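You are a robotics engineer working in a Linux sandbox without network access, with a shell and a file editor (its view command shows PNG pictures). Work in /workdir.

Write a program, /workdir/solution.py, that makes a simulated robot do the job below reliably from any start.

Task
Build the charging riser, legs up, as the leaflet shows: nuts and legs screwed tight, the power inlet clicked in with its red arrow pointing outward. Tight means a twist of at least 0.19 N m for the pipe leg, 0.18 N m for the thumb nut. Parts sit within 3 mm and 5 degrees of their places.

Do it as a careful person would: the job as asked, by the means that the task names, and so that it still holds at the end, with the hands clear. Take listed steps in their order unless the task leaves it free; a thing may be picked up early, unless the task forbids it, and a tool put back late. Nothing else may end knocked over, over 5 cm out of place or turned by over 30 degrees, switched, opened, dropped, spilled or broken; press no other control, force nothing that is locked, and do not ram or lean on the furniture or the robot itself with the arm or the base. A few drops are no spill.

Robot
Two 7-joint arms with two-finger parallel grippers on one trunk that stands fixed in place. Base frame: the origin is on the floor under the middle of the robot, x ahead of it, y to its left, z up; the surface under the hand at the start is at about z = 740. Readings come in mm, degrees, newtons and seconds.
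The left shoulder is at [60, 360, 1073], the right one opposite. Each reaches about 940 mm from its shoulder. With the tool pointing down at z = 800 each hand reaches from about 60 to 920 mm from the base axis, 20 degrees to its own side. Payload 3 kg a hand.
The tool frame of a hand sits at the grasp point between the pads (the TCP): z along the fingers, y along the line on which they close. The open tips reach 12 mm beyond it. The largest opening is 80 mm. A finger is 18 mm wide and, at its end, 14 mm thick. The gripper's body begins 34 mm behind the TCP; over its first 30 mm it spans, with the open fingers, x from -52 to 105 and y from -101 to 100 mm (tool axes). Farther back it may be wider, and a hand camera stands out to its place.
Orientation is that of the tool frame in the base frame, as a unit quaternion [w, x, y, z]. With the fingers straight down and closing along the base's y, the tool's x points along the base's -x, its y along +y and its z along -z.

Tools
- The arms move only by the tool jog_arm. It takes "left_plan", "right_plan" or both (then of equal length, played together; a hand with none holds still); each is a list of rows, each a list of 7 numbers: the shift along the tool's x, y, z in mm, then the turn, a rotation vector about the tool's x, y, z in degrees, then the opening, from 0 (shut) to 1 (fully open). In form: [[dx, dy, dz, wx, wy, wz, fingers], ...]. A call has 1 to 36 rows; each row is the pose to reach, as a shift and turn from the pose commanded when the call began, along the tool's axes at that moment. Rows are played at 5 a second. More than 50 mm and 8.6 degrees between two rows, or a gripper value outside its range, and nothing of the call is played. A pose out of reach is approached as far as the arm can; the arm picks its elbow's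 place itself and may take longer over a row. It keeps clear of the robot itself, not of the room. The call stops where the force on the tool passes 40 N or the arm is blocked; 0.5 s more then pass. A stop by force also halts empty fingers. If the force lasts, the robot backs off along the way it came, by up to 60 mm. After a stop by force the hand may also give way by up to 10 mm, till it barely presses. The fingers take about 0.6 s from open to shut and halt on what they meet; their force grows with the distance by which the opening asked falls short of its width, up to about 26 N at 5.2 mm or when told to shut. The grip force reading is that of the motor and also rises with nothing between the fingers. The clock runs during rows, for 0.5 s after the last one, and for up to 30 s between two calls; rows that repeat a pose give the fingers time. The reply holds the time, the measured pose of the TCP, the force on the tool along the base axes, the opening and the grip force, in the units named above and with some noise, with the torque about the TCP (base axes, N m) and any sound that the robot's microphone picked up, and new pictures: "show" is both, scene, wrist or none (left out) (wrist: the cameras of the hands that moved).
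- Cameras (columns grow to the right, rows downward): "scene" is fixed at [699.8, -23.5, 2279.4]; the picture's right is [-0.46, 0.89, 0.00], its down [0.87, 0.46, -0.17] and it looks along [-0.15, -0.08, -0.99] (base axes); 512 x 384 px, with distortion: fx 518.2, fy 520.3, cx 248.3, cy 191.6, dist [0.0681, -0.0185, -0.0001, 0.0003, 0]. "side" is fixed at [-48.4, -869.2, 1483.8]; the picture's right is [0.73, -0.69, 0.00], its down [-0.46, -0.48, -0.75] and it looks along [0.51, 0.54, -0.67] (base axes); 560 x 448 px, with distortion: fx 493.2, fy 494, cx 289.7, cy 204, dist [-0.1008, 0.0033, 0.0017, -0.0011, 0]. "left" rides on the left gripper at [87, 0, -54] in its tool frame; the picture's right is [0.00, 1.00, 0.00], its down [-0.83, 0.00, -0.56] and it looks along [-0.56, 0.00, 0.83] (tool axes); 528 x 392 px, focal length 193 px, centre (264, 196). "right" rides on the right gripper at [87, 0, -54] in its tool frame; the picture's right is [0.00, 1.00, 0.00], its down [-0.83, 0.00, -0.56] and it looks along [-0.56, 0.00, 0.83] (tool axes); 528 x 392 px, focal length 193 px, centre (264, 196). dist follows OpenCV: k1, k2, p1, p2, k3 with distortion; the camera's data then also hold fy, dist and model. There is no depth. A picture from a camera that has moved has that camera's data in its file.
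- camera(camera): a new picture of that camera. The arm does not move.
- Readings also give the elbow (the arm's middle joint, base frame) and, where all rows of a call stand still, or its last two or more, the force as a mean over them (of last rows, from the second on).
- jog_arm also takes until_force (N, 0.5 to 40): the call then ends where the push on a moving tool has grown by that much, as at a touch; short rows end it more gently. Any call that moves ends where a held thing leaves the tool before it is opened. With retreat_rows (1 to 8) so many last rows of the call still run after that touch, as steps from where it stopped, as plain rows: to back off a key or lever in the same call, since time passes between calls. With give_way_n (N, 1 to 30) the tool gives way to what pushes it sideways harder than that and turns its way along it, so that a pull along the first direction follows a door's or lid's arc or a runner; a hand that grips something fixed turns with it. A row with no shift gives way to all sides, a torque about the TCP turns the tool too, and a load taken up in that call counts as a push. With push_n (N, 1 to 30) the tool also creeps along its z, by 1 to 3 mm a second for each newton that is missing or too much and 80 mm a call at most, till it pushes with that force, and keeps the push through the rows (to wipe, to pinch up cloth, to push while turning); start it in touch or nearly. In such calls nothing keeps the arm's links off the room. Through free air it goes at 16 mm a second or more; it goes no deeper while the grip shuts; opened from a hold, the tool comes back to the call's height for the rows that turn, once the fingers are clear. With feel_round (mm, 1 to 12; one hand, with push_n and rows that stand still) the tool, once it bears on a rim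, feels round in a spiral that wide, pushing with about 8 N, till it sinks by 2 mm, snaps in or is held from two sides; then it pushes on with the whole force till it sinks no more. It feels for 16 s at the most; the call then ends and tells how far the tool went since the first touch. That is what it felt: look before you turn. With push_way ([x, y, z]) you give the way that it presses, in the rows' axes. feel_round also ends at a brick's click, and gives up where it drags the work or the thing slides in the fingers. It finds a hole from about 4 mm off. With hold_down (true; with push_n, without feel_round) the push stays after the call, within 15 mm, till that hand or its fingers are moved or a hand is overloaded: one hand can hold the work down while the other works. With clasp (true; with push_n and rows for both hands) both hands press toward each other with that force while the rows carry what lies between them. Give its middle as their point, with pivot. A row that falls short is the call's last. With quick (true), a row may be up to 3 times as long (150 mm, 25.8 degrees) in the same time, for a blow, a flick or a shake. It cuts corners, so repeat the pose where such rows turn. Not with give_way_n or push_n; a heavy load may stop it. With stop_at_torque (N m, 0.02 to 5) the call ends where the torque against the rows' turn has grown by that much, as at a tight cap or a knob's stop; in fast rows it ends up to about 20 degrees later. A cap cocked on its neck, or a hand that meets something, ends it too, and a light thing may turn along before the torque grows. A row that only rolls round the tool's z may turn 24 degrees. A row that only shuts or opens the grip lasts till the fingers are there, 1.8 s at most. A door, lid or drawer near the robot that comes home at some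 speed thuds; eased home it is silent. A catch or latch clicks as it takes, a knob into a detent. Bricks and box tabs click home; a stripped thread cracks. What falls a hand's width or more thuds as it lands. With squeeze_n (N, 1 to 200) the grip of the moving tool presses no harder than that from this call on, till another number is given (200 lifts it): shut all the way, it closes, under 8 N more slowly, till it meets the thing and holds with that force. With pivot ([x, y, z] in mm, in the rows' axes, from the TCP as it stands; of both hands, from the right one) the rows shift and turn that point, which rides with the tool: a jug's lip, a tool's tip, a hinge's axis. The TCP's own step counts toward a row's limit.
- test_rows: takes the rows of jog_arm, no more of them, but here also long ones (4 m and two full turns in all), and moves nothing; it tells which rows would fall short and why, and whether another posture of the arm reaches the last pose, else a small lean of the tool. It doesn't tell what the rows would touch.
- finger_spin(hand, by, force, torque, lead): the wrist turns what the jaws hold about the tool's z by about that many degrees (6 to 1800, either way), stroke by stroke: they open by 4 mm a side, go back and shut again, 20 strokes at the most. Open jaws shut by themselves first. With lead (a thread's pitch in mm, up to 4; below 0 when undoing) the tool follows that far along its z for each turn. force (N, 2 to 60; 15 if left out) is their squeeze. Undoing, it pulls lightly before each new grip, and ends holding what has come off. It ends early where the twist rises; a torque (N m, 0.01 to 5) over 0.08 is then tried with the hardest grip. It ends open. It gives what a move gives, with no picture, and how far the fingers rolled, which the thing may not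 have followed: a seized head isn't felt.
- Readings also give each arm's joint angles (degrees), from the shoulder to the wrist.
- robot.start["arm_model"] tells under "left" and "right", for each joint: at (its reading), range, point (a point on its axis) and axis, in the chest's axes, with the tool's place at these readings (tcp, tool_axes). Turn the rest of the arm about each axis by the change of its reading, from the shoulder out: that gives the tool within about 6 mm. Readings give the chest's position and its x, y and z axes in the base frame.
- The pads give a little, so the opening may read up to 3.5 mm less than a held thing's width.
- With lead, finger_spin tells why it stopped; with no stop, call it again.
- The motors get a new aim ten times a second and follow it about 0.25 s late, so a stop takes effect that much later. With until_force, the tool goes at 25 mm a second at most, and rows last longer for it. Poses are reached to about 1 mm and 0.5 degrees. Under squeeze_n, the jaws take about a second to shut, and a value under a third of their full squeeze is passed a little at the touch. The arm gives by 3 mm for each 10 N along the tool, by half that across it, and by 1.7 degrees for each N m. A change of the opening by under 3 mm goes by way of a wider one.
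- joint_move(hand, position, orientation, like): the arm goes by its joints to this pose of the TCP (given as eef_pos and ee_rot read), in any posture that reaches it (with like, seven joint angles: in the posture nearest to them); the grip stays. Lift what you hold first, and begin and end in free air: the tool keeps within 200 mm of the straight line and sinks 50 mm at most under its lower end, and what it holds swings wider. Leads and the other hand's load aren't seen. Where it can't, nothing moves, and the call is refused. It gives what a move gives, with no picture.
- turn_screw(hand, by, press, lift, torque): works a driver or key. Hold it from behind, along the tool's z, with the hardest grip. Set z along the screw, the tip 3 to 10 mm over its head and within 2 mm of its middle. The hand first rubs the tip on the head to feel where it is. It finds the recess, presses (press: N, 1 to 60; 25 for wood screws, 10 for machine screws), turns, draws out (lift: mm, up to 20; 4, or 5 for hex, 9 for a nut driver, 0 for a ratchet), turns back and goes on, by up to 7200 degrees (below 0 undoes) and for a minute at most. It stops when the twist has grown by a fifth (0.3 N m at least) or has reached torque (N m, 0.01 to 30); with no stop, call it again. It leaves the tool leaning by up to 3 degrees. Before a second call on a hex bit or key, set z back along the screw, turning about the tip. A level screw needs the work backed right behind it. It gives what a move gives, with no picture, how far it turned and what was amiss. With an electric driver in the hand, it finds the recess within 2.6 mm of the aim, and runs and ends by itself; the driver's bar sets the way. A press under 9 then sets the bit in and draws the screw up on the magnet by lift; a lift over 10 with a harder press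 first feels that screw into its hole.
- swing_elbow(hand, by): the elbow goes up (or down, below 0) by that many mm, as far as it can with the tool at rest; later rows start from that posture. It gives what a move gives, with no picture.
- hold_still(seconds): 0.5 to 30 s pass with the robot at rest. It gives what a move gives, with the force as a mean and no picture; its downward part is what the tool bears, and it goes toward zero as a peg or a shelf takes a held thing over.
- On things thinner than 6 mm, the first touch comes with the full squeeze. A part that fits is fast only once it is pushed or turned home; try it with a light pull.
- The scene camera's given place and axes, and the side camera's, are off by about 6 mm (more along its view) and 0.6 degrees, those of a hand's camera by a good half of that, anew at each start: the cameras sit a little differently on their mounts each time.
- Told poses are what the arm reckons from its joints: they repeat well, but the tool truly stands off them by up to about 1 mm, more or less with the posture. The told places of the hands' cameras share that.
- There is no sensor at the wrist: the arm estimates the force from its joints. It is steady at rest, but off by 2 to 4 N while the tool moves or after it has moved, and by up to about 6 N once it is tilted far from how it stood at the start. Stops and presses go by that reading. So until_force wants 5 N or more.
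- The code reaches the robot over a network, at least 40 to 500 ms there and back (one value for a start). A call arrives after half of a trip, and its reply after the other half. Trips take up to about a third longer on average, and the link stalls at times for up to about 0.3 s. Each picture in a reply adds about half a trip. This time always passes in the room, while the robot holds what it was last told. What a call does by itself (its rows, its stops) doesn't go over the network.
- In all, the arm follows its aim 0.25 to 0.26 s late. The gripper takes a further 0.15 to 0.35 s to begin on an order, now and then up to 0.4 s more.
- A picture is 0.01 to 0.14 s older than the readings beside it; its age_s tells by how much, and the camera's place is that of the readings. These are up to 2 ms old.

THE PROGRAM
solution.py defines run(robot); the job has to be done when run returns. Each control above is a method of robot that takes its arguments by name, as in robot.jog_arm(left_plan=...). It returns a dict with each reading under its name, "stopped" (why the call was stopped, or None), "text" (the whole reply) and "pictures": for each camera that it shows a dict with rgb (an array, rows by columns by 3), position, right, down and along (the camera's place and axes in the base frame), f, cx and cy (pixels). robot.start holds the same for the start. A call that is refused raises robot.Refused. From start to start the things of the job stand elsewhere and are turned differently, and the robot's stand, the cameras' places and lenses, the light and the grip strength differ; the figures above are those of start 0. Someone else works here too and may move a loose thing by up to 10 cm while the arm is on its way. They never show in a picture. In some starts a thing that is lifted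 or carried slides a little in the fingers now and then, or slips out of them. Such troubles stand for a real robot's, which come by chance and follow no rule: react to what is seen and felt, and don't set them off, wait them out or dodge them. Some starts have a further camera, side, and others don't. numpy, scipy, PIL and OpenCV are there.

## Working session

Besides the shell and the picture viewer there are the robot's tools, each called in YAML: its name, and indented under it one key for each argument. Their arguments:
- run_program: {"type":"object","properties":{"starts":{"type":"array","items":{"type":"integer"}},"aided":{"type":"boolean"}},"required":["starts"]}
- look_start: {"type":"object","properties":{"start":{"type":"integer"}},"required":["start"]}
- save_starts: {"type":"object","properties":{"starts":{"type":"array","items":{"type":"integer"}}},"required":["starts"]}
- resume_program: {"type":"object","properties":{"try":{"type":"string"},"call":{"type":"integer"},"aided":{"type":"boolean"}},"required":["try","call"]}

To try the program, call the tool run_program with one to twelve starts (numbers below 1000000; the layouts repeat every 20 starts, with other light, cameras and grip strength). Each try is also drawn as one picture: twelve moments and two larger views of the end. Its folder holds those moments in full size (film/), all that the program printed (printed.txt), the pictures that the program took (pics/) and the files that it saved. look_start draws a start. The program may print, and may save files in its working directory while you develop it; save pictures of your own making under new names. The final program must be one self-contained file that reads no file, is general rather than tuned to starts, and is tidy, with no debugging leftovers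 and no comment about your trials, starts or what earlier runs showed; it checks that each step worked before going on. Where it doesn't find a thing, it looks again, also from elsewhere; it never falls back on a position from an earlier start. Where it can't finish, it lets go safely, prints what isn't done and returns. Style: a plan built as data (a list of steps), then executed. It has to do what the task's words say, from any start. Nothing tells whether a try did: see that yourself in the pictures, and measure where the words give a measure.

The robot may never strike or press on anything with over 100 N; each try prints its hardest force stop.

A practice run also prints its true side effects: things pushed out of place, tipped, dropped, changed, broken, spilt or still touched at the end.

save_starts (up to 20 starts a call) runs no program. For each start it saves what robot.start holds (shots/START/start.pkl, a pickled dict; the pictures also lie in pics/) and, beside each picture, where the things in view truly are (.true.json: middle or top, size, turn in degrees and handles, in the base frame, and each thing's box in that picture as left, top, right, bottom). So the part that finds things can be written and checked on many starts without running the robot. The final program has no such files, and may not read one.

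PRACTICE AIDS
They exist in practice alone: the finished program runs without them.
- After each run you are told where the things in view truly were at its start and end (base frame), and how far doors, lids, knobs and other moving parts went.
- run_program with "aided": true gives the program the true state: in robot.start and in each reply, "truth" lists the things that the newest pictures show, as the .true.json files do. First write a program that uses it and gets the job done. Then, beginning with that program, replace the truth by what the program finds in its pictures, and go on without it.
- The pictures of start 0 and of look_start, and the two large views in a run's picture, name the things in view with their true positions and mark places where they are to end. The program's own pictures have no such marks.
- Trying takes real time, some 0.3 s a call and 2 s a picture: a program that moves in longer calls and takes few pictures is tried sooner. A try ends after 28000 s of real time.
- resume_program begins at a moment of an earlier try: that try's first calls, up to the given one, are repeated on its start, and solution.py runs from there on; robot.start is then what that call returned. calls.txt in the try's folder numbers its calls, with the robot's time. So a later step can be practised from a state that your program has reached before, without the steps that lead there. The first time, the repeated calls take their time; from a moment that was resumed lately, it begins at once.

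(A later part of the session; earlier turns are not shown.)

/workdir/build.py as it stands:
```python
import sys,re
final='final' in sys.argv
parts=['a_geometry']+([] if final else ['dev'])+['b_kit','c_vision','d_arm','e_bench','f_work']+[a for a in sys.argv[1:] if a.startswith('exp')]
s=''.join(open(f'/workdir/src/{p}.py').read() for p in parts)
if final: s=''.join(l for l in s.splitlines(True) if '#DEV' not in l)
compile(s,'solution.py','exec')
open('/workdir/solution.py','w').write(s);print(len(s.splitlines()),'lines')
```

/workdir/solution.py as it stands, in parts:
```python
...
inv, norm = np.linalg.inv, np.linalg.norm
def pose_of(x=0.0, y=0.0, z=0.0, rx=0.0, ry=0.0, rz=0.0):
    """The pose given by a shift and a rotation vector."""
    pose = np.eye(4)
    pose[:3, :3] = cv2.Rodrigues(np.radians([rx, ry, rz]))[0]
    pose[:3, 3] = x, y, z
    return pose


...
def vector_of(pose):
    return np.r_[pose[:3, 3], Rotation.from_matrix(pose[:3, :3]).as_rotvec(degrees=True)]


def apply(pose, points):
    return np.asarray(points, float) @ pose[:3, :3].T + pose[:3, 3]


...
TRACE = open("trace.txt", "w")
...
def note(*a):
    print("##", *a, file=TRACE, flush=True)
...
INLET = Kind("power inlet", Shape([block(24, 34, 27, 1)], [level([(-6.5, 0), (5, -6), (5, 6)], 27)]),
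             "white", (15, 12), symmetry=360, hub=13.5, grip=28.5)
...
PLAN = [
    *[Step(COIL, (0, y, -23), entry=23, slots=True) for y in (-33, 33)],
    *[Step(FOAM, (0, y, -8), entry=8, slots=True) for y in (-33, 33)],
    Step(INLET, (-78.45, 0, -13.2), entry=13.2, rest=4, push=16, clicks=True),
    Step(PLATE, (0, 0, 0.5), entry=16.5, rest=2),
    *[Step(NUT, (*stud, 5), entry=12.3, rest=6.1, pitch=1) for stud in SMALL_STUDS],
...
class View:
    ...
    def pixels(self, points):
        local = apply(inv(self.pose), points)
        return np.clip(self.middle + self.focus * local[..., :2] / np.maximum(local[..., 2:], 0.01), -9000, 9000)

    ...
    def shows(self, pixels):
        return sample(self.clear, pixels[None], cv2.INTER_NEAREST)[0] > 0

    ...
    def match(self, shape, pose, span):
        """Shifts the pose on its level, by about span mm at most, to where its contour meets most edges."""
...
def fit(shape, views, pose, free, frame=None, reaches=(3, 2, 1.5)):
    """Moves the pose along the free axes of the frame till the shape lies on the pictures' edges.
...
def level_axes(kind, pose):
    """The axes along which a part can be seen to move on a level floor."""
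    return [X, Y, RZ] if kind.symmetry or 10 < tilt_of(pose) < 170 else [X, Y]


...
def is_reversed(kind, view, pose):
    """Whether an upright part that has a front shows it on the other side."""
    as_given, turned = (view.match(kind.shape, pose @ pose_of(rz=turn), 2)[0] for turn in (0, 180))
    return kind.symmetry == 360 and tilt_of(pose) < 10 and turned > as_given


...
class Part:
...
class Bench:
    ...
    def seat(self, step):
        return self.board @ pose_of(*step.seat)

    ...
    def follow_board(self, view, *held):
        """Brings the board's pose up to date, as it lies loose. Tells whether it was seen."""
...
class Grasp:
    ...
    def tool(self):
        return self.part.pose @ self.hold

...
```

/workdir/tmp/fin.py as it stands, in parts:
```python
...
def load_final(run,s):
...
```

```bash
cd /workdir && rm -rf src_bak7 && cp -r src src_bak7 && python build.py final && python tmp/lint.py long; grep -c "note(\|TRACE\|DEV" solution.py; cp solution.py solution_033.py
```

```text
1773 lines
unused run
0
```

run_program:
  starts: [112,113,114,115,116,117,118,119,127,121,123,125]

```text
start 112: the program ran to its end; ended at 1112 s after 575 calls; force stops 0; side effects: none; picture: runs/033_start112/film.png
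truly, at the start (base frame, mm): leg flange middle [406.0, 145.0, 750.0], turned 87.0 degrees; foot glide middle [431.0, 278.0, 754.0], turned -48.0 degrees; leg flange middle [426.0, 39.0, 750.0], turned -96.0 degrees; foot glide middle [595.0, 231.0, 754.0], turned 117.0 degrees; leg flange middle [414.0, -70.0, 750.0], turned -96.0 degrees; foot glide middle [493.0, 249.0, 754.0], turned 24.0 degrees; leg flange middle [388.0, -179.0, 750.0], turned 134.0 degrees; foot glide middle [625.0, 431.0, 754.0], turned -12.0 degrees; charging coil unit middle [387.0, -325.0, 747.0], turned -53.0 degrees; foam pad middle [622.0, -437.0, 744.0], turned -119.0 degrees; charging coil unit middle [484.0, -496.0, 747.0], turned 77.0 degrees; foam pad middle [758.0, -398.0, 744.0], turned 173.0 degrees; cover plate middle [560.0, -335.0, 754.0], turned -6.0 degrees; pipe leg middle [478.0, 378.0, 817.0], turned -96.0 degrees; pipe leg middle [556.0, 370.0, 817.0], turned -96.0 degrees; pipe leg middle [634.0, 362.0, 817.0], turned -96.0 degrees
truly, at the end (base frame, mm): leg flange middle [643.0, 126.0, 781.0], turned 87.0 degrees; foot glide middle [539.0, 136.0, 890.0], turned -68.0 degrees; leg flange middle [539.0, 136.0, 781.0], turned -76.0 degrees; foot glide middle [607.0, -193.0, 890.0], turned 76.0 degrees; leg flange middle [502.0, -181.0, 781.0], turned -97.0 degrees; foot glide middle [503.0, -181.0, 890.0], turned -16.0 degrees; leg flange middle [607.0, -193.0, 781.0], turned 153.0 degrees; foot glide middle [643.0, 125.0, 890.0], turned -32.0 degrees; charging coil unit middle [577.0, 5.0, 754.0], turned -6.0 degrees; foam pad middle [576.0, 5.0, 766.0], turned -6.0 degrees; charging coil unit middle [570.0, -60.0, 754.0], turned 174.0 degrees; foam pad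 middle [568.0, -61.0, 766.0], turned 173.0 degrees; cover plate middle [574.0, -28.0, 773.0], turned 84.0 degrees; pipe leg middle [540.0, 137.0, 833.0], turned -139.0 degrees; pipe leg middle [503.0, -181.0, 833.0], turned -146.0 degrees; pipe leg middle [606.0, -193.0, 833.0], turned -132.0 degrees
The riser is built.

start 113: the program ran to its end; ended at 1221 s after 678 calls; force stops 0; side effects: none; picture: runs/033_start113/film.png
truly, at the start (base frame, mm): leg flange middle [483.0, 145.0, 750.0], turned -102.0 degrees; foot glide middle [577.0, 444.0, 754.0], turned 36.0 degrees; leg flange middle [461.0, 34.0, 750.0], turned -104.0 degrees; foot glide middle [528.0, 238.0, 754.0], turned -105.0 degrees; leg flange middle [448.0, -84.0, 750.0], turned -97.0 degrees; foot glide middle [658.0, 234.0, 754.0], turned -68.0 degrees; leg flange middle [453.0, -179.0, 750.0], turned -96.0 degrees; foot glide middle [842.0, 241.0, 754.0], turned -86.0 degrees; charging coil unit middle [417.0, -264.0, 747.0], turned 4.0 degrees; foam pad middle [607.0, -474.0, 744.0], turned -50.0 degrees; charging coil unit middle [446.0, -451.0, 747.0], turned -162.0 degrees; foam pad middle [849.0, -419.0, 744.0], turned -33.0 degrees; cover plate middle [610.0, -335.0, 754.0], turned -6.0 degrees; pipe leg middle [528.0, 378.0, 817.0], turned -96.0 degrees; pipe leg middle [606.0, 370.0, 817.0], turned -96.0 degrees; pipe leg middle [684.0, 362.0, 817.0], turned -96.0 degrees
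truly, at the end (base frame, mm): leg flange middle [692.0, 122.0, 781.0], turned -103.0 degrees; foot glide middle [692.0, 122.0, 890.0], turned 17.0 degrees; leg flange middle [588.0, 133.0, 781.0], turned -84.0 degrees; foot glide middle [658.0, -196.0, 890.0], turned -145.0 degrees; leg flange middle [555.0, -185.0, 781.0], turned -118.0 degrees; foot glide middle [555.0, -185.0, 890.0], turned -109.0 degrees; leg flange middle [657.0, -195.0, 781.0], turned -96.0 degrees; foot glide middle [589.0, 134.0, 890.0], turned -79.0 degrees; charging coil unit middle [620.0, -63.0, 754.0], turned -6.0 degrees; foam pad middle [621.0, -63.0, 766.0], turned -6.0 degrees; charging coil unit middle [627.0, 2.0, 754.0], turned -96.0 degrees; foam pad middle [627.0, 2.0, 766.0], turned -6.0 degrees; cover plate middle [624.0, -31.0, 773.0], turned 84.0 degrees; pipe leg middle [589.0, 133.0, 833.0], turned -133.0 degrees; pipe leg middle [555.0, -185.0, 833.0], turned -150.0 degrees; pipe leg middle [692.0, 122.0, 833.0], turned -112.0 degrees
The riser is built.

start 114: the program ran to its end; ended at 1022 s after 617 calls; force stops 0; side effects: none; picture: runs/033_start114/film.png
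truly, at the start (base frame, mm): leg flange middle [394.0, 30.0, 750.0], turned 129.0 degrees; foot glide middle [616.0, 237.0, 754.0], turned 8.0 degrees; leg flange middle [453.0, 258.0, 750.0], turned -141.0 degrees; foot glide middle [718.0, 226.0, 754.0], turned 53.0 degrees; leg flange middle [393.0, -84.0, 750.0], turned -161.0 degrees; foot glide middle [789.0, 198.0, 754.0], turned -65.0 degrees; leg flange middle [381.0, -209.0, 750.0], turned -113.0 degrees; foot glide middle [887.0, 355.0, 754.0], turned -17.0 degrees; charging coil unit middle [412.0, -311.0, 747.0], turned -166.0 degrees; foam pad middle [478.0, -424.0, 744.0], turned 84.0 degrees; charging coil unit middle [363.0, -438.0, 747.0], turned -132.0 degrees; foam pad middle [674.0, -491.0, 744.0], turned 61.0 degrees; cover plate middle [560.0, -335.0, 754.0], turned -6.0 degrees; pipe leg middle [478.0, 378.0, 817.0], turned -96.0 degrees; pipe leg middle [556.0, 370.0, 817.0], turned -96.0 degrees; pipe leg middle [634.0, 362.0, 817.0], turned -96.0 degrees
truly, at the end (base frame, mm): leg flange middle [504.0, -182.0, 781.0], turned 128.0 degrees; foot glide middle [504.0, -181.0, 890.0], turned -32.0 degrees; leg flange middle [642.0, 125.0, 781.0], turned -161.0 degrees; foot glide middle [642.0, 126.0, 890.0], turned 33.0 degrees; leg flange middle [608.0, -192.0, 781.0], turned -162.0 degrees; foot glide middle [608.0, -193.0, 890.0], turned -105.0 degrees; leg flange middle [539.0, 135.0, 781.0], turned -93.0 degrees; foot glide middle [538.0, 137.0, 890.0], turned -51.0 degrees; charging coil unit middle [570.0, -61.0, 754.0], turned -96.0 degrees; foam pad middle [571.0, -61.0, 766.0], turned 84.0 degrees; charging coil unit middle [576.0, 5.0, 754.0], turned -96.0 degrees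; foam pad middle [577.0, 5.0, 766.0], turned 84.0 degrees; cover plate middle [573.0, -29.0, 773.0], turned 84.0 degrees; pipe leg middle [538.0, 136.0, 833.0], turned -142.0 degrees; pipe leg middle [504.0, -182.0, 833.0], turned -148.0 degrees; pipe leg middle [642.0, 125.0, 833.0], turned -113.0 degrees
The riser is built.

start 115: the program ran to its end; ended at 1139 s after 700 calls; force stops 0; side effects: none; picture: runs/033_start115/film.png
truly, at the start (base frame, mm): leg flange middle [370.0, 160.0, 750.0], turned -101.0 degrees; foot glide middle [643.0, 416.0, 754.0], turned -139.0 degrees; leg flange middle [376.0, 39.0, 750.0], turned -96.0 degrees; foot glide middle [765.0, 205.0, 754.0], turned -33.0 degrees; leg flange middle [325.0, -76.0, 750.0], turned -2.0 degrees; foot glide middle [744.0, 407.0, 754.0], turned -6.0 degrees; leg flange middle [315.0, -260.0, 750.0], turned -81.0 degrees; foot glide middle [380.0, 243.0, 754.0], turned -178.0 degrees; charging coil unit middle [459.0, -482.0, 747.0], turned -28.0 degrees; foam pad middle [630.0, -327.0, 744.0], turned 25.0 degrees; charging coil unit middle [323.0, -446.0, 747.0], turned -31.0 degrees; foam pad middle [563.0, -480.0, 744.0], turned -133.0 degrees; cover plate middle [510.0, -335.0, 754.0], turned -6.0 degrees; pipe leg middle [428.0, 378.0, 817.0], turned -96.0 degrees; pipe leg middle [506.0, 370.0, 817.0], turned -96.0 degrees; pipe leg middle [584.0, 362.0, 817.0], turned -96.0 degrees
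truly, at the end (base frame, mm): leg flange middle [590.0, 126.0, 781.0], turned -100.0 degrees; foot glide middle [487.0, 136.0, 890.0], turned -179.0 degrees; leg flange middle [455.0, -182.0, 781.0], turned -96.0 degrees; foot glide middle [559.0, -192.0, 890.0], turned -80.0 degrees; leg flange middle [559.0, -192.0, 781.0], turned 17.0 degrees; foot glide middle [591.0, 125.0, 890.0], turned -26.0 degrees; leg flange middle [488.0, 136.0, 781.0], turned -61.0 degrees; foot glide middle [455.0, -182.0, 890.0], turned 141.0 degrees; charging coil unit middle [520.0, -61.0, 754.0], turned -6.0 degrees; foam pad middle [526.0, 6.0, 766.0], turned 85.0 degrees; charging coil unit middle [527.0, 5.0, 754.0], turned -5.0 degrees; foam pad middle [519.0, -60.0, 766.0], turned -96.0 degrees; cover plate middle [524.0, -27.0, 773.0], turned 84.0 degrees; pipe leg middle [487.0, 136.0, 833.0], turned -132.0 degrees; pipe leg middle [455.0, -182.0, 833.0], turned -153.0 degrees; pipe leg middle [591.0, 126.0, 833.0], turned -109.0 degrees
Fitting a pipe leg: the pipe leg slipped out of the fingers; trying again.
Fitting a foot glide: the foot glide slipped out of the fingers; trying again.
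The riser is built.

start 116: the program ran to its end; ended at 1442 s after 764 calls; force stops 0; side effects: none; picture: runs/033_start116/film.png
truly, at the start (base frame, mm): leg flange middle [381.0, 158.0, 750.0], turned -97.0 degrees; foot glide middle [468.0, 249.0, 754.0], turned 30.0 degrees; leg flange middle [368.0, 35.0, 750.0], turned -93.0 degrees; foot glide middle [452.0, 439.0, 754.0], turned -34.0 degrees; leg flange middle [364.0, -70.0, 750.0], turned -96.0 degrees; foot glide middle [523.0, 238.0, 754.0], turned -77.0 degrees; leg flange middle [325.0, -174.0, 750.0], turned -35.0 degrees; foot glide middle [765.0, 284.0, 754.0], turned -44.0 degrees; charging coil unit middle [345.0, -351.0, 747.0], turned -87.0 degrees; foam pad middle [333.0, -455.0, 744.0], turned 152.0 degrees; charging coil unit middle [426.0, -491.0, 747.0], turned -133.0 degrees; foam pad middle [655.0, -342.0, 744.0], turned 93.0 degrees; cover plate middle [510.0, -335.0, 754.0], turned -6.0 degrees; pipe leg middle [428.0, 378.0, 817.0], turned -96.0 degrees; pipe leg middle [506.0, 370.0, 817.0], turned -96.0 degrees; pipe leg middle [584.0, 362.0, 817.0], turned -96.0 degrees
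truly, at the end (base frame, mm): leg flange middle [589.0, 127.0, 781.0], turned -117.0 degrees; foot glide middle [589.0, 127.0, 890.0], turned 21.0 degrees; leg flange middle [454.0, -181.0, 781.0], turned -114.0 degrees; foot glide middle [453.0, -180.0, 890.0], turned -93.0 degrees; leg flange middle [558.0, -191.0, 781.0], turned -116.0 degrees; foot glide middle [486.0, 138.0, 890.0], turned -72.0 degrees; leg flange middle [485.0, 138.0, 781.0], turned 5.0 degrees; foot glide middle [557.0, -191.0, 890.0], turned -83.0 degrees; charging coil unit middle [524.0, 6.0, 754.0], turned 175.0 degrees; foam pad middle [523.0, 6.0, 766.0], turned 174.0 degrees; charging coil unit middle [518.0, -59.0, 754.0], turned -96.0 degrees; foam pad middle [519.0, -58.0, 766.0], turned 174.0 degrees; cover plate middle [522.0, -27.0, 773.0], turned 84.0 degrees; pipe leg middle [485.0, 138.0, 833.0], turned -136.0 degrees; pipe leg middle [453.0, -180.0, 833.0], turned -151.0 degrees; pipe leg middle [557.0, -191.0, 833.0], turned -154.0 degrees
Fitting a coil unit: the coil unit does not lie as it did; trying again.
Fitting a foot glide: the foot glide does not go into its seat; trying again.
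The riser is built.

start 117: the program ran to its end; ended at 1229 s after 679 calls; force stops 0; side effects: none; picture: runs/033_start117/film.png
truly, at the start (base frame, mm): leg flange middle [489.0, 239.0, 750.0], turned -100.0 degrees; foot glide middle [628.0, 584.0, 754.0], turned -110.0 degrees; leg flange middle [467.0, 118.0, 750.0], turned -96.0 degrees; foot glide middle [837.0, 197.0, 754.0], turned -68.0 degrees; leg flange middle [430.0, -42.0, 750.0], turned -102.0 degrees; foot glide middle [918.0, 292.0, 754.0], turned -95.0 degrees; leg flange middle [447.0, -154.0, 750.0], turned -112.0 degrees; foot glide middle [782.0, 490.0, 754.0], turned 75.0 degrees; charging coil unit middle [457.0, -315.0, 747.0], turned 92.0 degrees; foam pad middle [760.0, -465.0, 744.0], turned -170.0 degrees; charging coil unit middle [424.0, -471.0, 747.0], turned 26.0 degrees; foam pad middle [631.0, -366.0, 744.0], turned -149.0 degrees; cover plate middle [610.0, -285.0, 754.0], turned -6.0 degrees; pipe leg middle [528.0, 428.0, 817.0], turned -96.0 degrees; pipe leg middle [606.0, 420.0, 817.0], turned -96.0 degrees; pipe leg middle [684.0, 412.0, 817.0], turned -96.0 degrees
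truly, at the end (base frame, mm): leg flange middle [692.0, 173.0, 781.0], turned -101.0 degrees; foot glide middle [555.0, -133.0, 890.0], turned -170.0 degrees; leg flange middle [588.0, 185.0, 781.0], turned -76.0 degrees; foot glide middle [692.0, 174.0, 890.0], turned -57.0 degrees; leg flange middle [555.0, -133.0, 781.0], turned -103.0 degrees; foot glide middle [589.0, 185.0, 890.0], turned -108.0 degrees; leg flange middle [659.0, -144.0, 781.0], turned -91.0 degrees; foot glide middle [658.0, -145.0, 890.0], turned 6.0 degrees; charging coil unit middle [620.0, -12.0, 754.0], turned 174.0 degrees; foam pad middle [621.0, -12.0, 766.0], turned -96.0 degrees; charging coil unit middle [627.0, 53.0, 754.0], turned 84.0 degrees; foam pad middle [627.0, 54.0, 766.0], turned -96.0 degrees; cover plate middle [624.0, 19.0, 773.0], turned 84.0 degrees; pipe leg middle [589.0, 185.0, 833.0], turned -145.0 degrees; pipe leg middle [555.0, -133.0, 833.0], turned -157.0 degrees; pipe leg middle [658.0, -144.0, 833.0], turned -154.0 degrees
Fitting a foot glide: the foot glide slipped out of the fingers; trying again.
The riser is built.

start 118: the program ran to its end; ended at 1318 s after 629 calls; force stops 0; side effects: none; picture: runs/033_start118/film.png
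truly, at the start (base frame, mm): leg flange middle [423.0, 96.0, 750.0], turned -91.0 degrees; foot glide middle [456.0, 190.0, 754.0], turned 25.0 degrees; leg flange middle [413.0, -2.0, 750.0], turned -95.0 degrees; foot glide middle [841.0, 306.0, 754.0], turned -136.0 degrees; leg flange middle [403.0, -119.0, 750.0], turned -97.0 degrees; foot glide middle [395.0, 191.0, 754.0], turned -76.0 degrees; leg flange middle [397.0, -244.0, 750.0], turned -107.0 degrees; foot glide middle [796.0, 221.0, 754.0], turned 78.0 degrees; charging coil unit middle [398.0, -343.0, 747.0], turned -125.0 degrees; foam pad middle [511.0, -518.0, 744.0], turned -79.0 degrees; charging coil unit middle [380.0, -510.0, 747.0], turned -132.0 degrees; foam pad middle [709.0, -506.0, 744.0], turned -101.0 degrees; cover plate middle [560.0, -385.0, 754.0], turned -6.0 degrees; pipe leg middle [478.0, 328.0, 817.0], turned -96.0 degrees; pipe leg middle [556.0, 320.0, 817.0], turned -96.0 degrees; pipe leg middle [634.0, 312.0, 817.0], turned -96.0 degrees
truly, at the end (base frame, mm): leg flange middle [645.0, 72.0, 781.0], turned -113.0 degrees; foot glide middle [501.0, -231.0, 890.0], turned -15.0 degrees; leg flange middle [542.0, 85.0, 781.0], turned -96.0 degrees; foot glide middle [542.0, 87.0, 890.0], turned -156.0 degrees; leg flange middle [502.0, -231.0, 781.0], turned -119.0 degrees; foot glide middle [605.0, -245.0, 890.0], turned -116.0 degrees; leg flange middle [605.0, -244.0, 781.0], turned -108.0 degrees; foot glide middle [645.0, 73.0, 890.0], turned 58.0 degrees; charging coil unit middle [578.0, -47.0, 754.0], turned -97.0 degrees; foam pad middle [569.0, -112.0, 766.0], turned -6.0 degrees; charging coil unit middle [569.0, -111.0, 754.0], turned -97.0 degrees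; foam pad middle [578.0, -45.0, 766.0], turned -7.0 degrees; cover plate middle [573.0, -79.0, 773.0], turned 83.0 degrees; pipe leg middle [542.0, 86.0, 833.0], turned -126.0 degrees; pipe leg middle [501.0, -231.0, 833.0], turned -145.0 degrees; pipe leg middle [604.0, -245.0, 833.0], turned -170.0 degrees
Fitting a power inlet: the power inlet does not lie as it did; trying again.
The riser is built.

start 119: the program ran to its end; ended at 1105 s after 672 calls; force stops 0; side effects: none; picture: runs/033_start119/film.png
truly, at the start (base frame, mm): leg flange middle [486.0, 37.0, 750.0], turned -101.0 degrees; foot glide middle [856.0, 199.0, 754.0], turned -155.0 degrees; leg flange middle [468.0, -66.0, 750.0], turned -102.0 degrees; foot glide middle [538.0, 139.0, 754.0], turned 99.0 degrees; leg flange middle [447.0, -211.0, 750.0], turned -103.0 degrees; foot glide middle [624.0, 137.0, 754.0], turned 120.0 degrees; leg flange middle [428.0, -382.0, 750.0], turned 49.0 degrees; foot glide middle [853.0, 311.0, 754.0], turned -140.0 degrees; charging coil unit middle [803.0, -393.0, 747.0], turned -97.0 degrees; foam pad middle [404.0, -573.0, 744.0], turned 110.0 degrees; charging coil unit middle [532.0, -554.0, 747.0], turned -2.0 degrees; foam pad middle [651.0, -622.0, 744.0], turned 30.0 degrees; cover plate middle [610.0, -435.0, 754.0], turned -6.0 degrees; pipe leg middle [529.0, 278.0, 817.0], turned -96.0 degrees; pipe leg middle [606.0, 270.0, 817.0], turned -96.0 degrees; pipe leg middle [684.0, 262.0, 817.0], turned -96.0 degrees
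truly, at the end (base frame, mm): leg flange middle [588.0, 32.0, 781.0], turned -100.0 degrees; foot glide middle [587.0, 33.0, 890.0], turned 171.0 degrees; leg flange middle [691.0, 23.0, 781.0], turned -102.0 degrees; foot glide middle [660.0, -295.0, 890.0], turned 59.0 degrees; leg flange middle [660.0, -296.0, 781.0], turned -123.0 degrees; foot glide middle [556.0, -286.0, 890.0], turned 80.0 degrees; leg flange middle [556.0, -285.0, 781.0], turned 69.0 degrees; foot glide middle [691.0, 23.0, 890.0], turned -174.0 degrees; charging coil unit middle [620.0, -163.0, 754.0], turned -96.0 degrees; foam pad middle [627.0, -98.0, 766.0], turned 175.0 degrees; charging coil unit middle [627.0, -98.0, 754.0], turned 84.0 degrees; foam pad middle [621.0, -163.0, 766.0], turned 85.0 degrees; cover plate middle [624.0, -132.0, 773.0], turned 85.0 degrees; pipe leg middle [587.0, 33.0, 833.0], turned -129.0 degrees; pipe leg middle [556.0, -285.0, 833.0], turned -170.0 degrees; pipe leg middle [660.0, -296.0, 833.0], turned -164.0 degrees
The riser is built.

start 127: the program ran to its end; ended at 1273 s after 717 calls; force stops 0; side effects: none; picture: runs/033_start127/film.png
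truly, at the start (base frame, mm): leg flange middle [378.0, 161.0, 750.0], turned 0.0 degrees; foot glide middle [646.0, 121.0, 754.0], turned 157.0 degrees; leg flange middle [363.0, -28.0, 750.0], turned -102.0 degrees; foot glide middle [534.0, 364.0, 754.0], turned 139.0 degrees; leg flange middle [332.0, -161.0, 750.0], turned 25.0 degrees; foot glide middle [579.0, 202.0, 759.0], turned -98.0 degrees; leg flange middle [317.0, -296.0, 750.0], turned -164.0 degrees; foot glide middle [831.0, 207.0, 754.0], turned -157.0 degrees; charging coil unit middle [354.0, -412.0, 747.0], turned -117.0 degrees; foam pad middle [726.0, -487.0, 744.0], turned 18.0 degrees; charging coil unit middle [358.0, -646.0, 747.0], turned -110.0 degrees; foam pad middle [491.0, -602.0, 744.0], turned 152.0 degrees; cover plate middle [510.0, -435.0, 754.0], turned -6.0 degrees; pipe leg middle [429.0, 278.0, 817.0], turned -96.0 degrees; pipe leg middle [506.0, 269.0, 817.0], turned -96.0 degrees; pipe leg middle [584.0, 261.0, 817.0], turned -96.0 degrees
truly, at the end (base frame, mm): leg flange middle [455.0, -286.0, 781.0], turned -38.0 degrees; foot glide middle [560.0, -295.0, 890.0], turned 116.0 degrees; leg flange middle [560.0, -296.0, 781.0], turned -142.0 degrees; foot glide middle [591.0, 23.0, 890.0], turned 100.0 degrees; leg flange middle [591.0, 23.0, 781.0], turned 46.0 degrees; foot glide middle [487.0, 33.0, 890.0], turned -119.0 degrees; leg flange middle [487.0, 33.0, 781.0], turned -148.0 degrees; foot glide middle [456.0, -285.0, 890.0], turned 163.0 degrees; charging coil unit middle [527.0, -98.0, 754.0], turned -96.0 degrees; foam pad middle [526.0, -99.0, 766.0], turned -6.0 degrees; charging coil unit middle [521.0, -163.0, 754.0], turned -6.0 degrees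; foam pad middle [521.0, -163.0, 766.0], turned -96.0 degrees; cover plate middle [524.0, -130.0, 773.0], turned 84.0 degrees; pipe leg middle [456.0, -285.0, 833.0], turned -160.0 degrees; pipe leg middle [560.0, -296.0, 833.0], turned -156.0 degrees; pipe leg middle [591.0, 23.0, 833.0], turned -132.0 degrees
Fitting a coil unit: the coil unit slipped out of the fingers; trying again.
Fitting a foam pad: the foam pad slipped out of the fingers; trying again.
Fitting a power inlet: the power inlet does not lie as it did; trying again.
Fitting a foot glide: the foot glide does not lie as it did; trying again.
The riser is built.

start 121: the program ran to its end; ended at 1214 s after 634 calls; force stops 1, the hardest at 40 N; side effects: none; picture: runs/033_start121/film.png
truly, at the start (base frame, mm): leg flange middle [391.0, 197.0, 750.0], turned 179.0 degrees; foot glide middle [718.0, 248.0, 754.0], turned -63.0 degrees; leg flange middle [369.0, -12.0, 750.0], turned -100.0 degrees; foot glide middle [502.0, 410.0, 754.0], turned 71.0 degrees; leg flange middle [341.0, -121.0, 750.0], turned 20.0 degrees; foot glide middle [365.0, 311.0, 754.0], turned 150.0 degrees; leg flange middle [342.0, -223.0, 750.0], turned -92.0 degrees; foot glide middle [433.0, 421.0, 754.0], turned -69.0 degrees; charging coil unit middle [424.0, -576.0, 747.0], turned -38.0 degrees; foam pad middle [714.0, -513.0, 744.0], turned 127.0 degrees; charging coil unit middle [339.0, -363.0, 747.0], turned 32.0 degrees; foam pad middle [534.0, -468.0, 744.0], turned -32.0 degrees; cover plate middle [510.0, -385.0, 754.0], turned -6.0 degrees; pipe leg middle [429.0, 328.0, 817.0], turned -96.0 degrees; pipe leg middle [506.0, 319.0, 817.0], turned -96.0 degrees; pipe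 leg middle [584.0, 311.0, 817.0], turned -96.0 degrees
truly, at the end (base frame, mm): leg flange middle [591.0, 76.0, 781.0], turned 176.0 degrees; foot glide middle [590.0, 77.0, 890.0], turned -83.0 degrees; leg flange middle [454.0, -230.0, 781.0], turned -101.0 degrees; foot glide middle [557.0, -241.0, 890.0], turned 11.0 degrees; leg flange middle [557.0, -241.0, 781.0], turned 20.0 degrees; foot glide middle [487.0, 87.0, 890.0], turned 136.0 degrees; leg flange middle [488.0, 87.0, 781.0], turned -53.0 degrees; foot glide middle [454.0, -231.0, 890.0], turned -129.0 degrees; charging coil unit middle [520.0, -109.0, 754.0], turned -6.0 degrees; foam pad middle [526.0, -43.0, 766.0], turned 174.0 degrees; charging coil unit middle [526.0, -44.0, 754.0], turned 84.0 degrees; foam pad middle [520.0, -109.0, 766.0], turned -6.0 degrees; cover plate middle [523.0, -76.0, 773.0], turned 84.0 degrees; pipe leg middle [487.0, 88.0, 833.0], turned -135.0 degrees; pipe leg middle [454.0, -231.0, 833.0], turned -152.0 degrees; pipe leg middle [557.0, -241.0, 833.0], turned -155.0 degrees
Fitting a flange: the flange does not lie as it did; trying again.
The riser is built.

start 123: the program ran to its end; ended at 1224 s after 663 calls; force stops 1, the hardest at 40 N; side effects: none; picture: runs/033_start123/film.png
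truly, at the start (base frame, mm): leg flange middle [381.0, 84.0, 750.0], turned -89.0 degrees; foot glide middle [657.0, 376.0, 754.0], turned -132.0 degrees; leg flange middle [376.0, -11.0, 750.0], turned -96.0 degrees; foot glide middle [780.0, 232.0, 754.0], turned -124.0 degrees; leg flange middle [333.0, -136.0, 750.0], turned -120.0 degrees; foot glide middle [435.0, 201.0, 754.0], turned -138.0 degrees; leg flange middle [348.0, -253.0, 750.0], turned -1.0 degrees; foot glide middle [410.0, 407.0, 754.0], turned 106.0 degrees; charging coil unit middle [410.0, -533.0, 747.0], turned -86.0 degrees; foam pad middle [708.0, -385.0, 744.0], turned -177.0 degrees; charging coil unit middle [314.0, -408.0, 747.0], turned 80.0 degrees; foam pad middle [556.0, -495.0, 744.0], turned 89.0 degrees; cover plate middle [510.0, -385.0, 754.0], turned -6.0 degrees; pipe leg middle [428.0, 328.0, 817.0], turned -96.0 degrees; pipe leg middle [506.0, 320.0, 817.0], turned -96.0 degrees; pipe leg middle [584.0, 312.0, 817.0], turned -96.0 degrees
truly, at the end (base frame, mm): leg flange middle [455.0, -232.0, 781.0], turned -110.0 degrees; foot glide middle [591.0, 76.0, 890.0], turned -152.0 degrees; leg flange middle [559.0, -242.0, 781.0], turned -96.0 degrees; foot glide middle [455.0, -232.0, 890.0], turned -165.0 degrees; leg flange middle [591.0, 75.0, 781.0], turned -120.0 degrees; foot glide middle [559.0, -242.0, 890.0], turned -157.0 degrees; leg flange middle [488.0, 87.0, 781.0], turned 38.0 degrees; foot glide middle [488.0, 86.0, 890.0], turned 65.0 degrees; charging coil unit middle [520.0, -110.0, 754.0], turned -5.0 degrees; foam pad middle [527.0, -44.0, 766.0], turned 84.0 degrees; charging coil unit middle [527.0, -44.0, 754.0], turned 84.0 degrees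; foam pad middle [519.0, -109.0, 766.0], turned 84.0 degrees; cover plate middle [523.0, -77.0, 773.0], turned 84.0 degrees; pipe leg middle [488.0, 87.0, 833.0], turned -135.0 degrees; pipe leg middle [455.0, -232.0, 833.0], turned -151.0 degrees; pipe leg middle [559.0, -242.0, 833.0], turned -153.0 degrees
Fitting a power inlet: the power inlet slipped out of the fingers; trying again.
The riser is built.

start 125: the program ran to its end; ended at 1025 s after 613 calls; force stops 0; side effects: none; picture: runs/033_start125/film.png
truly, at the start (base frame, mm): leg flange middle [431.0, 155.0, 750.0], turned -100.0 degrees; foot glide middle [551.0, 231.0, 754.0], turned -82.0 degrees; leg flange middle [412.0, 53.0, 750.0], turned -97.0 degrees; foot glide middle [412.0, 331.0, 754.0], turned -151.0 degrees; leg flange middle [399.0, -52.0, 750.0], turned 166.0 degrees; foot glide middle [633.0, 506.0, 754.0], turned -93.0 degrees; leg flange middle [391.0, -230.0, 750.0], turned -97.0 degrees; foot glide middle [714.0, 453.0, 754.0], turned 38.0 degrees; charging coil unit middle [361.0, -381.0, 747.0], turned 28.0 degrees; foam pad middle [732.0, -347.0, 744.0], turned 94.0 degrees; charging coil unit middle [779.0, -439.0, 747.0], turned 46.0 degrees; foam pad middle [446.0, -393.0, 744.0], turned 150.0 degrees; cover plate middle [560.0, -335.0, 754.0], turned -6.0 degrees; pipe leg middle [478.0, 378.0, 817.0], turned -96.0 degrees; pipe leg middle [556.0, 370.0, 817.0], turned -96.0 degrees; pipe leg middle [634.0, 362.0, 817.0], turned -96.0 degrees
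truly, at the end (base frame, mm): leg flange middle [641.0, 125.0, 781.0], turned -99.0 degrees; foot glide middle [608.0, -194.0, 890.0], turned -122.0 degrees; leg flange middle [504.0, -183.0, 781.0], turned -97.0 degrees; foot glide middle [538.0, 135.0, 890.0], turned -171.0 degrees; leg flange middle [608.0, -194.0, 781.0], turned 166.0 degrees; foot glide middle [641.0, 124.0, 890.0], turned -133.0 degrees; leg flange middle [538.0, 136.0, 781.0], turned -76.0 degrees; foot glide middle [504.0, -183.0, 890.0], turned -22.0 degrees; charging coil unit middle [577.0, 4.0, 754.0], turned -6.0 degrees; foam pad middle [578.0, 4.0, 766.0], turned 84.0 degrees; charging coil unit middle [569.0, -62.0, 754.0], turned 84.0 degrees; foam pad middle [569.0, -61.0, 766.0], turned 174.0 degrees; cover plate middle [573.0, -29.0, 773.0], turned 84.0 degrees; pipe leg middle [538.0, 135.0, 833.0], turned -136.0 degrees; pipe leg middle [504.0, -183.0, 833.0], turned -152.0 degrees; pipe leg middle [607.0, -194.0, 833.0], turned -129.0 degrees
The riser is built.
```

```bash
cd /workdir && mkdir -p tmp/devsol && head -12 tmp/lib.py && python build.py && cd tmp && cat > t50.py <<'EOF'
from fin import *
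run=sys.argv[1];ims=[]
for s in map(int,sys.argv[2:]):
    A,V,N=load_final(run,s);b=A.bench
    late=[V(n,50) for n in N[-75:]]
    b.fitted=[Part(st.kind,b.seat(st)) for st in PLAN[:12]]
    near=[]
    for v in late:
        l=apply(inv(b.board),v.tool[:3,3])
        if abs(abs(l[0])-52)<12 and abs(abs(l[1])-160)<12 and l[2]>120 and b.follow_board(v):
            v.tool=inv(b.board)@v.tool;near.append(v)      # into the board's frame
    out=[]
    for i in (4,6,7):
        st=PLAN[i];seat=pose_of(*st.seat)
        vs=[v for v in near if v.shows(v.pixels(apply(seat,st.kind.corners))).all() and v.match(st.kind.shape,seat,2)[0]>.4]
        p,a=fit(st.kind.shape,vs,seat,level_axes(st.kind,seat)+[Z]) if vs else (seat,0)
        out.append('%s n=%d %s a=%.2f%s'%(st.kind.name[-5:],len(vs),vector_of(inv(seat)@p)[[0,1,2,5]].round(1),a,' reversed=%d'%sum(is_reversed(st.kind,v,p) for v in vs) if i==4 else ''))
    print(s,*out,sep=' | ',flush=True)
    pts=np.array([(-78,0,14),(0,82,20),(0,-82,20)])
    good=[v for v in near if v.shows(v.pixels(pts)).all() and v.match(INLET.shape,pose_of(*PLAN[4].seat),2)[0]>.4] or near
    im=np.uint8(good[-1].rgb[:300,:,::-1]).copy();cv2.putText(im,str(s),(2,16),0,.6,(255,0,255),2);ims.append(im)
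while len(ims)%3: ims.append(ims[0]*0)
cv2.imwrite('o.png',np.vstack([np.hstack(ims[i:i+3]) for i in range(0,len(ims),3)]))
EOF
python t50.py 033 112 113 114 115 116 117 118 119 127 121 123 125; cd ..; python build.py final; cmp solution.py solution_033.py
```

```text
import sys,pickle,glob,json,time
exec(''.join(open('/workdir/src/'+f).read() for f in ('a_geometry.py','b_kit.py','c_vision.py','d_arm.py','e_bench.py','f_work.py')))
VERBOSE=[0]
def note(*a):
    if VERBOSE[0]: print('##',*a)
def trace_call(*a): pass
def log_view(*a): pass
KINDS={k.name:k for k in (COIL,FOAM,INLET,PLATE,NUT,FLANGE,LEG,GLIDE)}
from mont import mont
np.set_printoptions(precision=2,suppress=True,linewidth=200)
CAM=np.eye(4);CAM[:3,:3]=Rotation.from_matrix(np.array([[0,1,0],[-.8272,0,-.5619],[-.5619,0,.8272]]).T).as_matrix();CAM[:3,3]=86.8,0,-53.2
def newcam():
1829 lines
112 | inlet n=6 [ 0.1 -0.2  0.5  0. ] a=0.69 reversed=0 | b nut n=12 [-0.1 -0.1  1.   0. ] a=0.77 | b nut n=8 [-0.   0.1  0.9  0. ] a=0.83
113 | inlet n=8 [0.1 0.  0.7 0.7] a=0.76 reversed=0 | b nut n=10 [-0.1 -0.   0.8  0. ] a=0.78 | b nut n=9 [-0.1  0.2  0.8  0. ] a=0.86
114 | inlet n=5 [0.3 0.1 0.8 0.1] a=0.73 reversed=0 | b nut n=11 [-0.1 -0.1  0.9  0. ] a=0.77 | b nut n=9 [0.1 0.1 0.8 0. ] a=0.84
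115 | inlet n=7 [0.3 0.3 1.2 0.2] a=0.70 reversed=0 | b nut n=13 [ 0.  -0.1  1.   0. ] a=0.80 | b nut n=9 [0.1 0.2 0.8 0. ] a=0.84
116 | inlet n=9 [0.1 0.  0.8 0.1] a=0.72 reversed=0 | b nut n=9 [-0.1  0.1  1.2  0. ] a=0.76 | b nut n=9 [-0.   0.2  0.8  0. ] a=0.89
117 | inlet n=7 [0.4 0.1 1.  0.4] a=0.69 reversed=0 | b nut n=9 [-0.1 -0.2  0.5  0. ] a=0.73 | b nut n=7 [0.1 0.1 0.8 0. ] a=0.80
118 | inlet n=8 [-0.1 -0.   0.7 -0.1] a=0.73 reversed=0 | b nut n=9 [-0.1 -0.2  0.8  0. ] a=0.87 | b nut n=9 [-0.1  0.   0.9  0. ] a=0.81
119 | inlet n=12 [ 0.1 -0.3  0.7  1.1] a=0.73 reversed=0 | b nut n=8 [-0.2 -0.2  0.8  0. ] a=0.84 | b nut n=9 [-0.1 -0.1  1.   0. ] a=0.86
127 | inlet n=7 [-0.1 -0.1  0.5 -0.3] a=0.76 reversed=0 | b nut n=9 [ 0.1 -0.1  0.8  0. ] a=0.79 | b nut n=9 [-0.   0.1  0.6  0. ] a=0.83
121 | inlet n=6 [0.2 0.1 0.6 0.1] a=0.73 reversed=0 | b nut n=10 [ 0.  -0.2  0.5  0. ] a=0.75 | b nut n=9 [0.1 0.2 0.7 0. ] a=0.89
123 | inlet n=3 [-0.   0.2  0.6 -1.1] a=0.73 reversed=0 | b nut n=9 [ 0.1 -0.1  0.8  0. ] a=0.75 | b nut n=8 [0.2 0.1 0.7 0. ] a=0.88
125 | inlet n=7 [0.1 0.1 0.8 0.8] a=0.78 reversed=0 | b nut n=11 [-0.1 -0.1  0.9  0. ] a=0.79 | b nut n=9 [-0.1  0.   1.   0. ] a=0.87
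1773 lines
```

View /workdir/tmp/o.png

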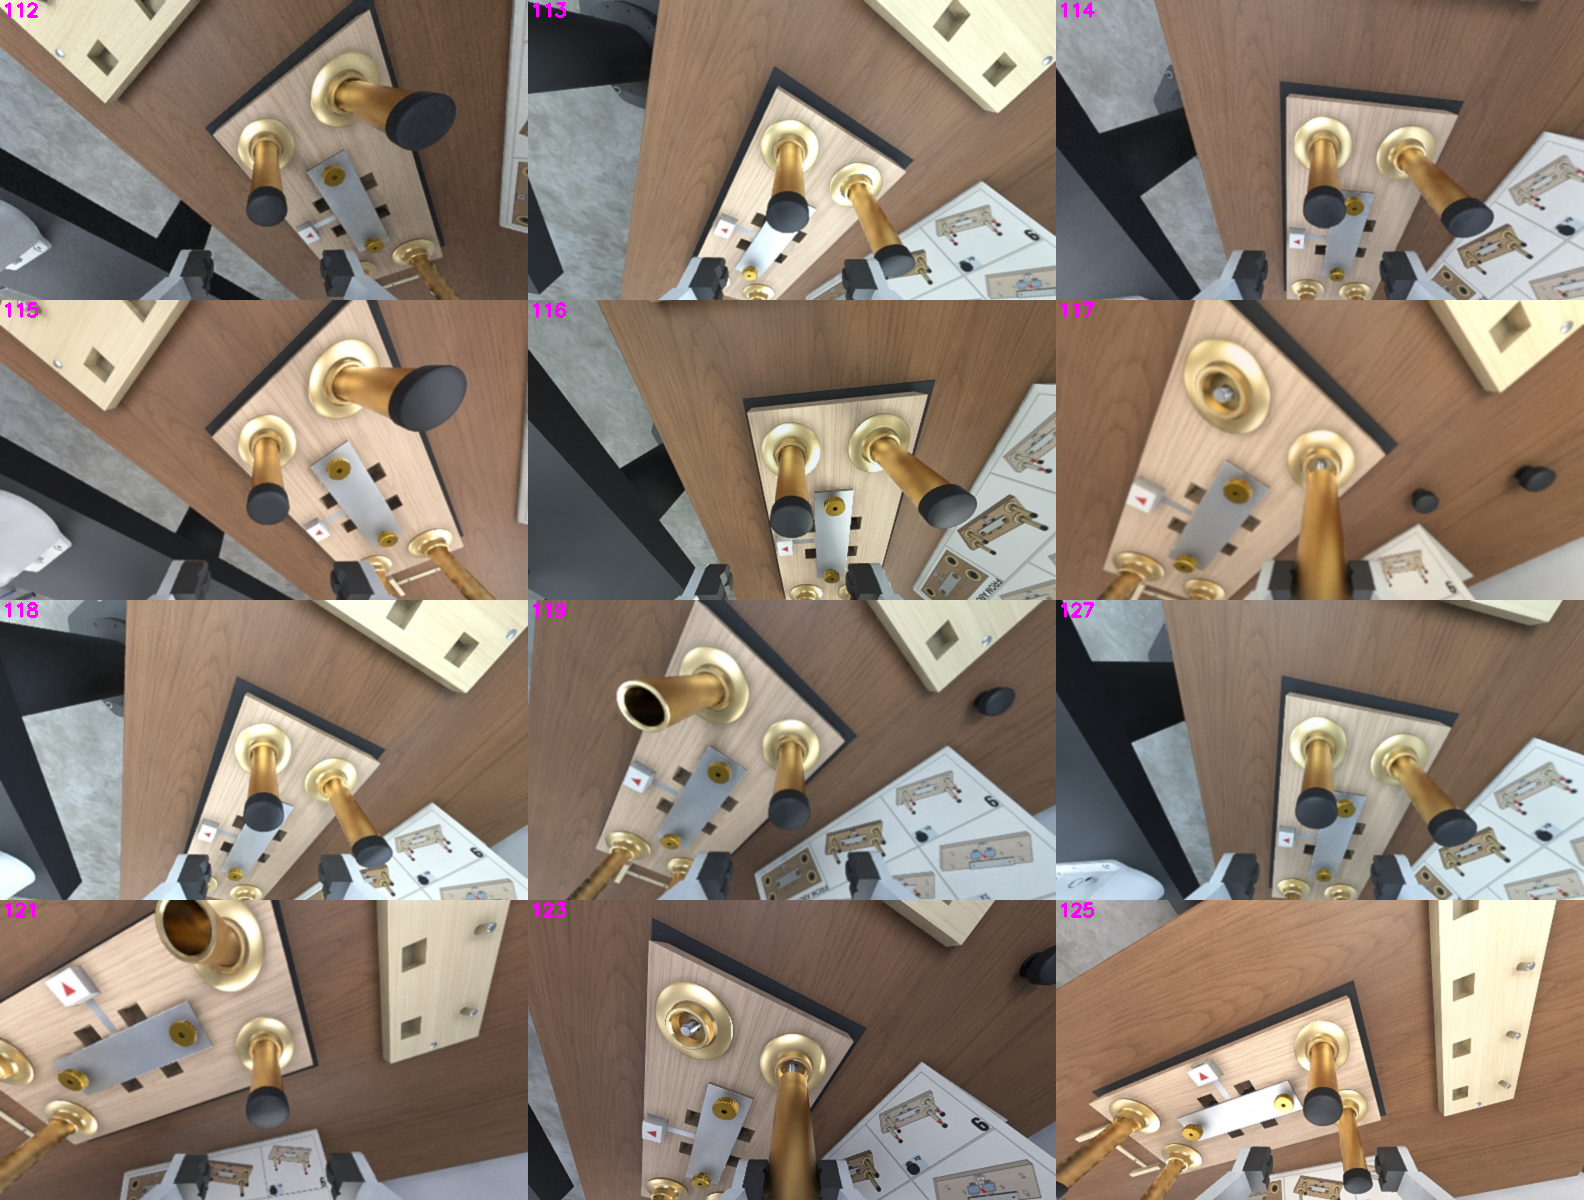

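```bash
cd /workdir && cmp solution.py solution_033.py && echo identical && python -m py_compile solution.py && wc -l solution.py && grep -nE "open\(|pickle|imwrite|truth|np\.load|np\.save" solution.py; echo "grep rc $?"; sed -n 1,30p solution.py
```

```text
identical
1773 solution.py
grep rc 1
"""Builds the charging riser, legs up, in the order of its leaflet.

Everything is found with the hand cameras, which are first calibrated on the board.
Lengths are in mm and angles in degrees; poses are 4 x 4 matrices.
"""
import contextlib
import copy
import itertools
import re
from dataclasses import dataclass, field, replace
from functools import cache, cached_property, lru_cache

import cv2
import numpy as np
from scipy.optimize import least_squares
from scipy.spatial import ConvexHull
from scipy.spatial.transform import Rotation


class Trouble(Exception):
    """Something did not go as planned."""


class Shortfall(Trouble):
    """An arm did not get where it was sent."""


class Stuck(Trouble):
    """Trouble that trying again will not mend."""
```

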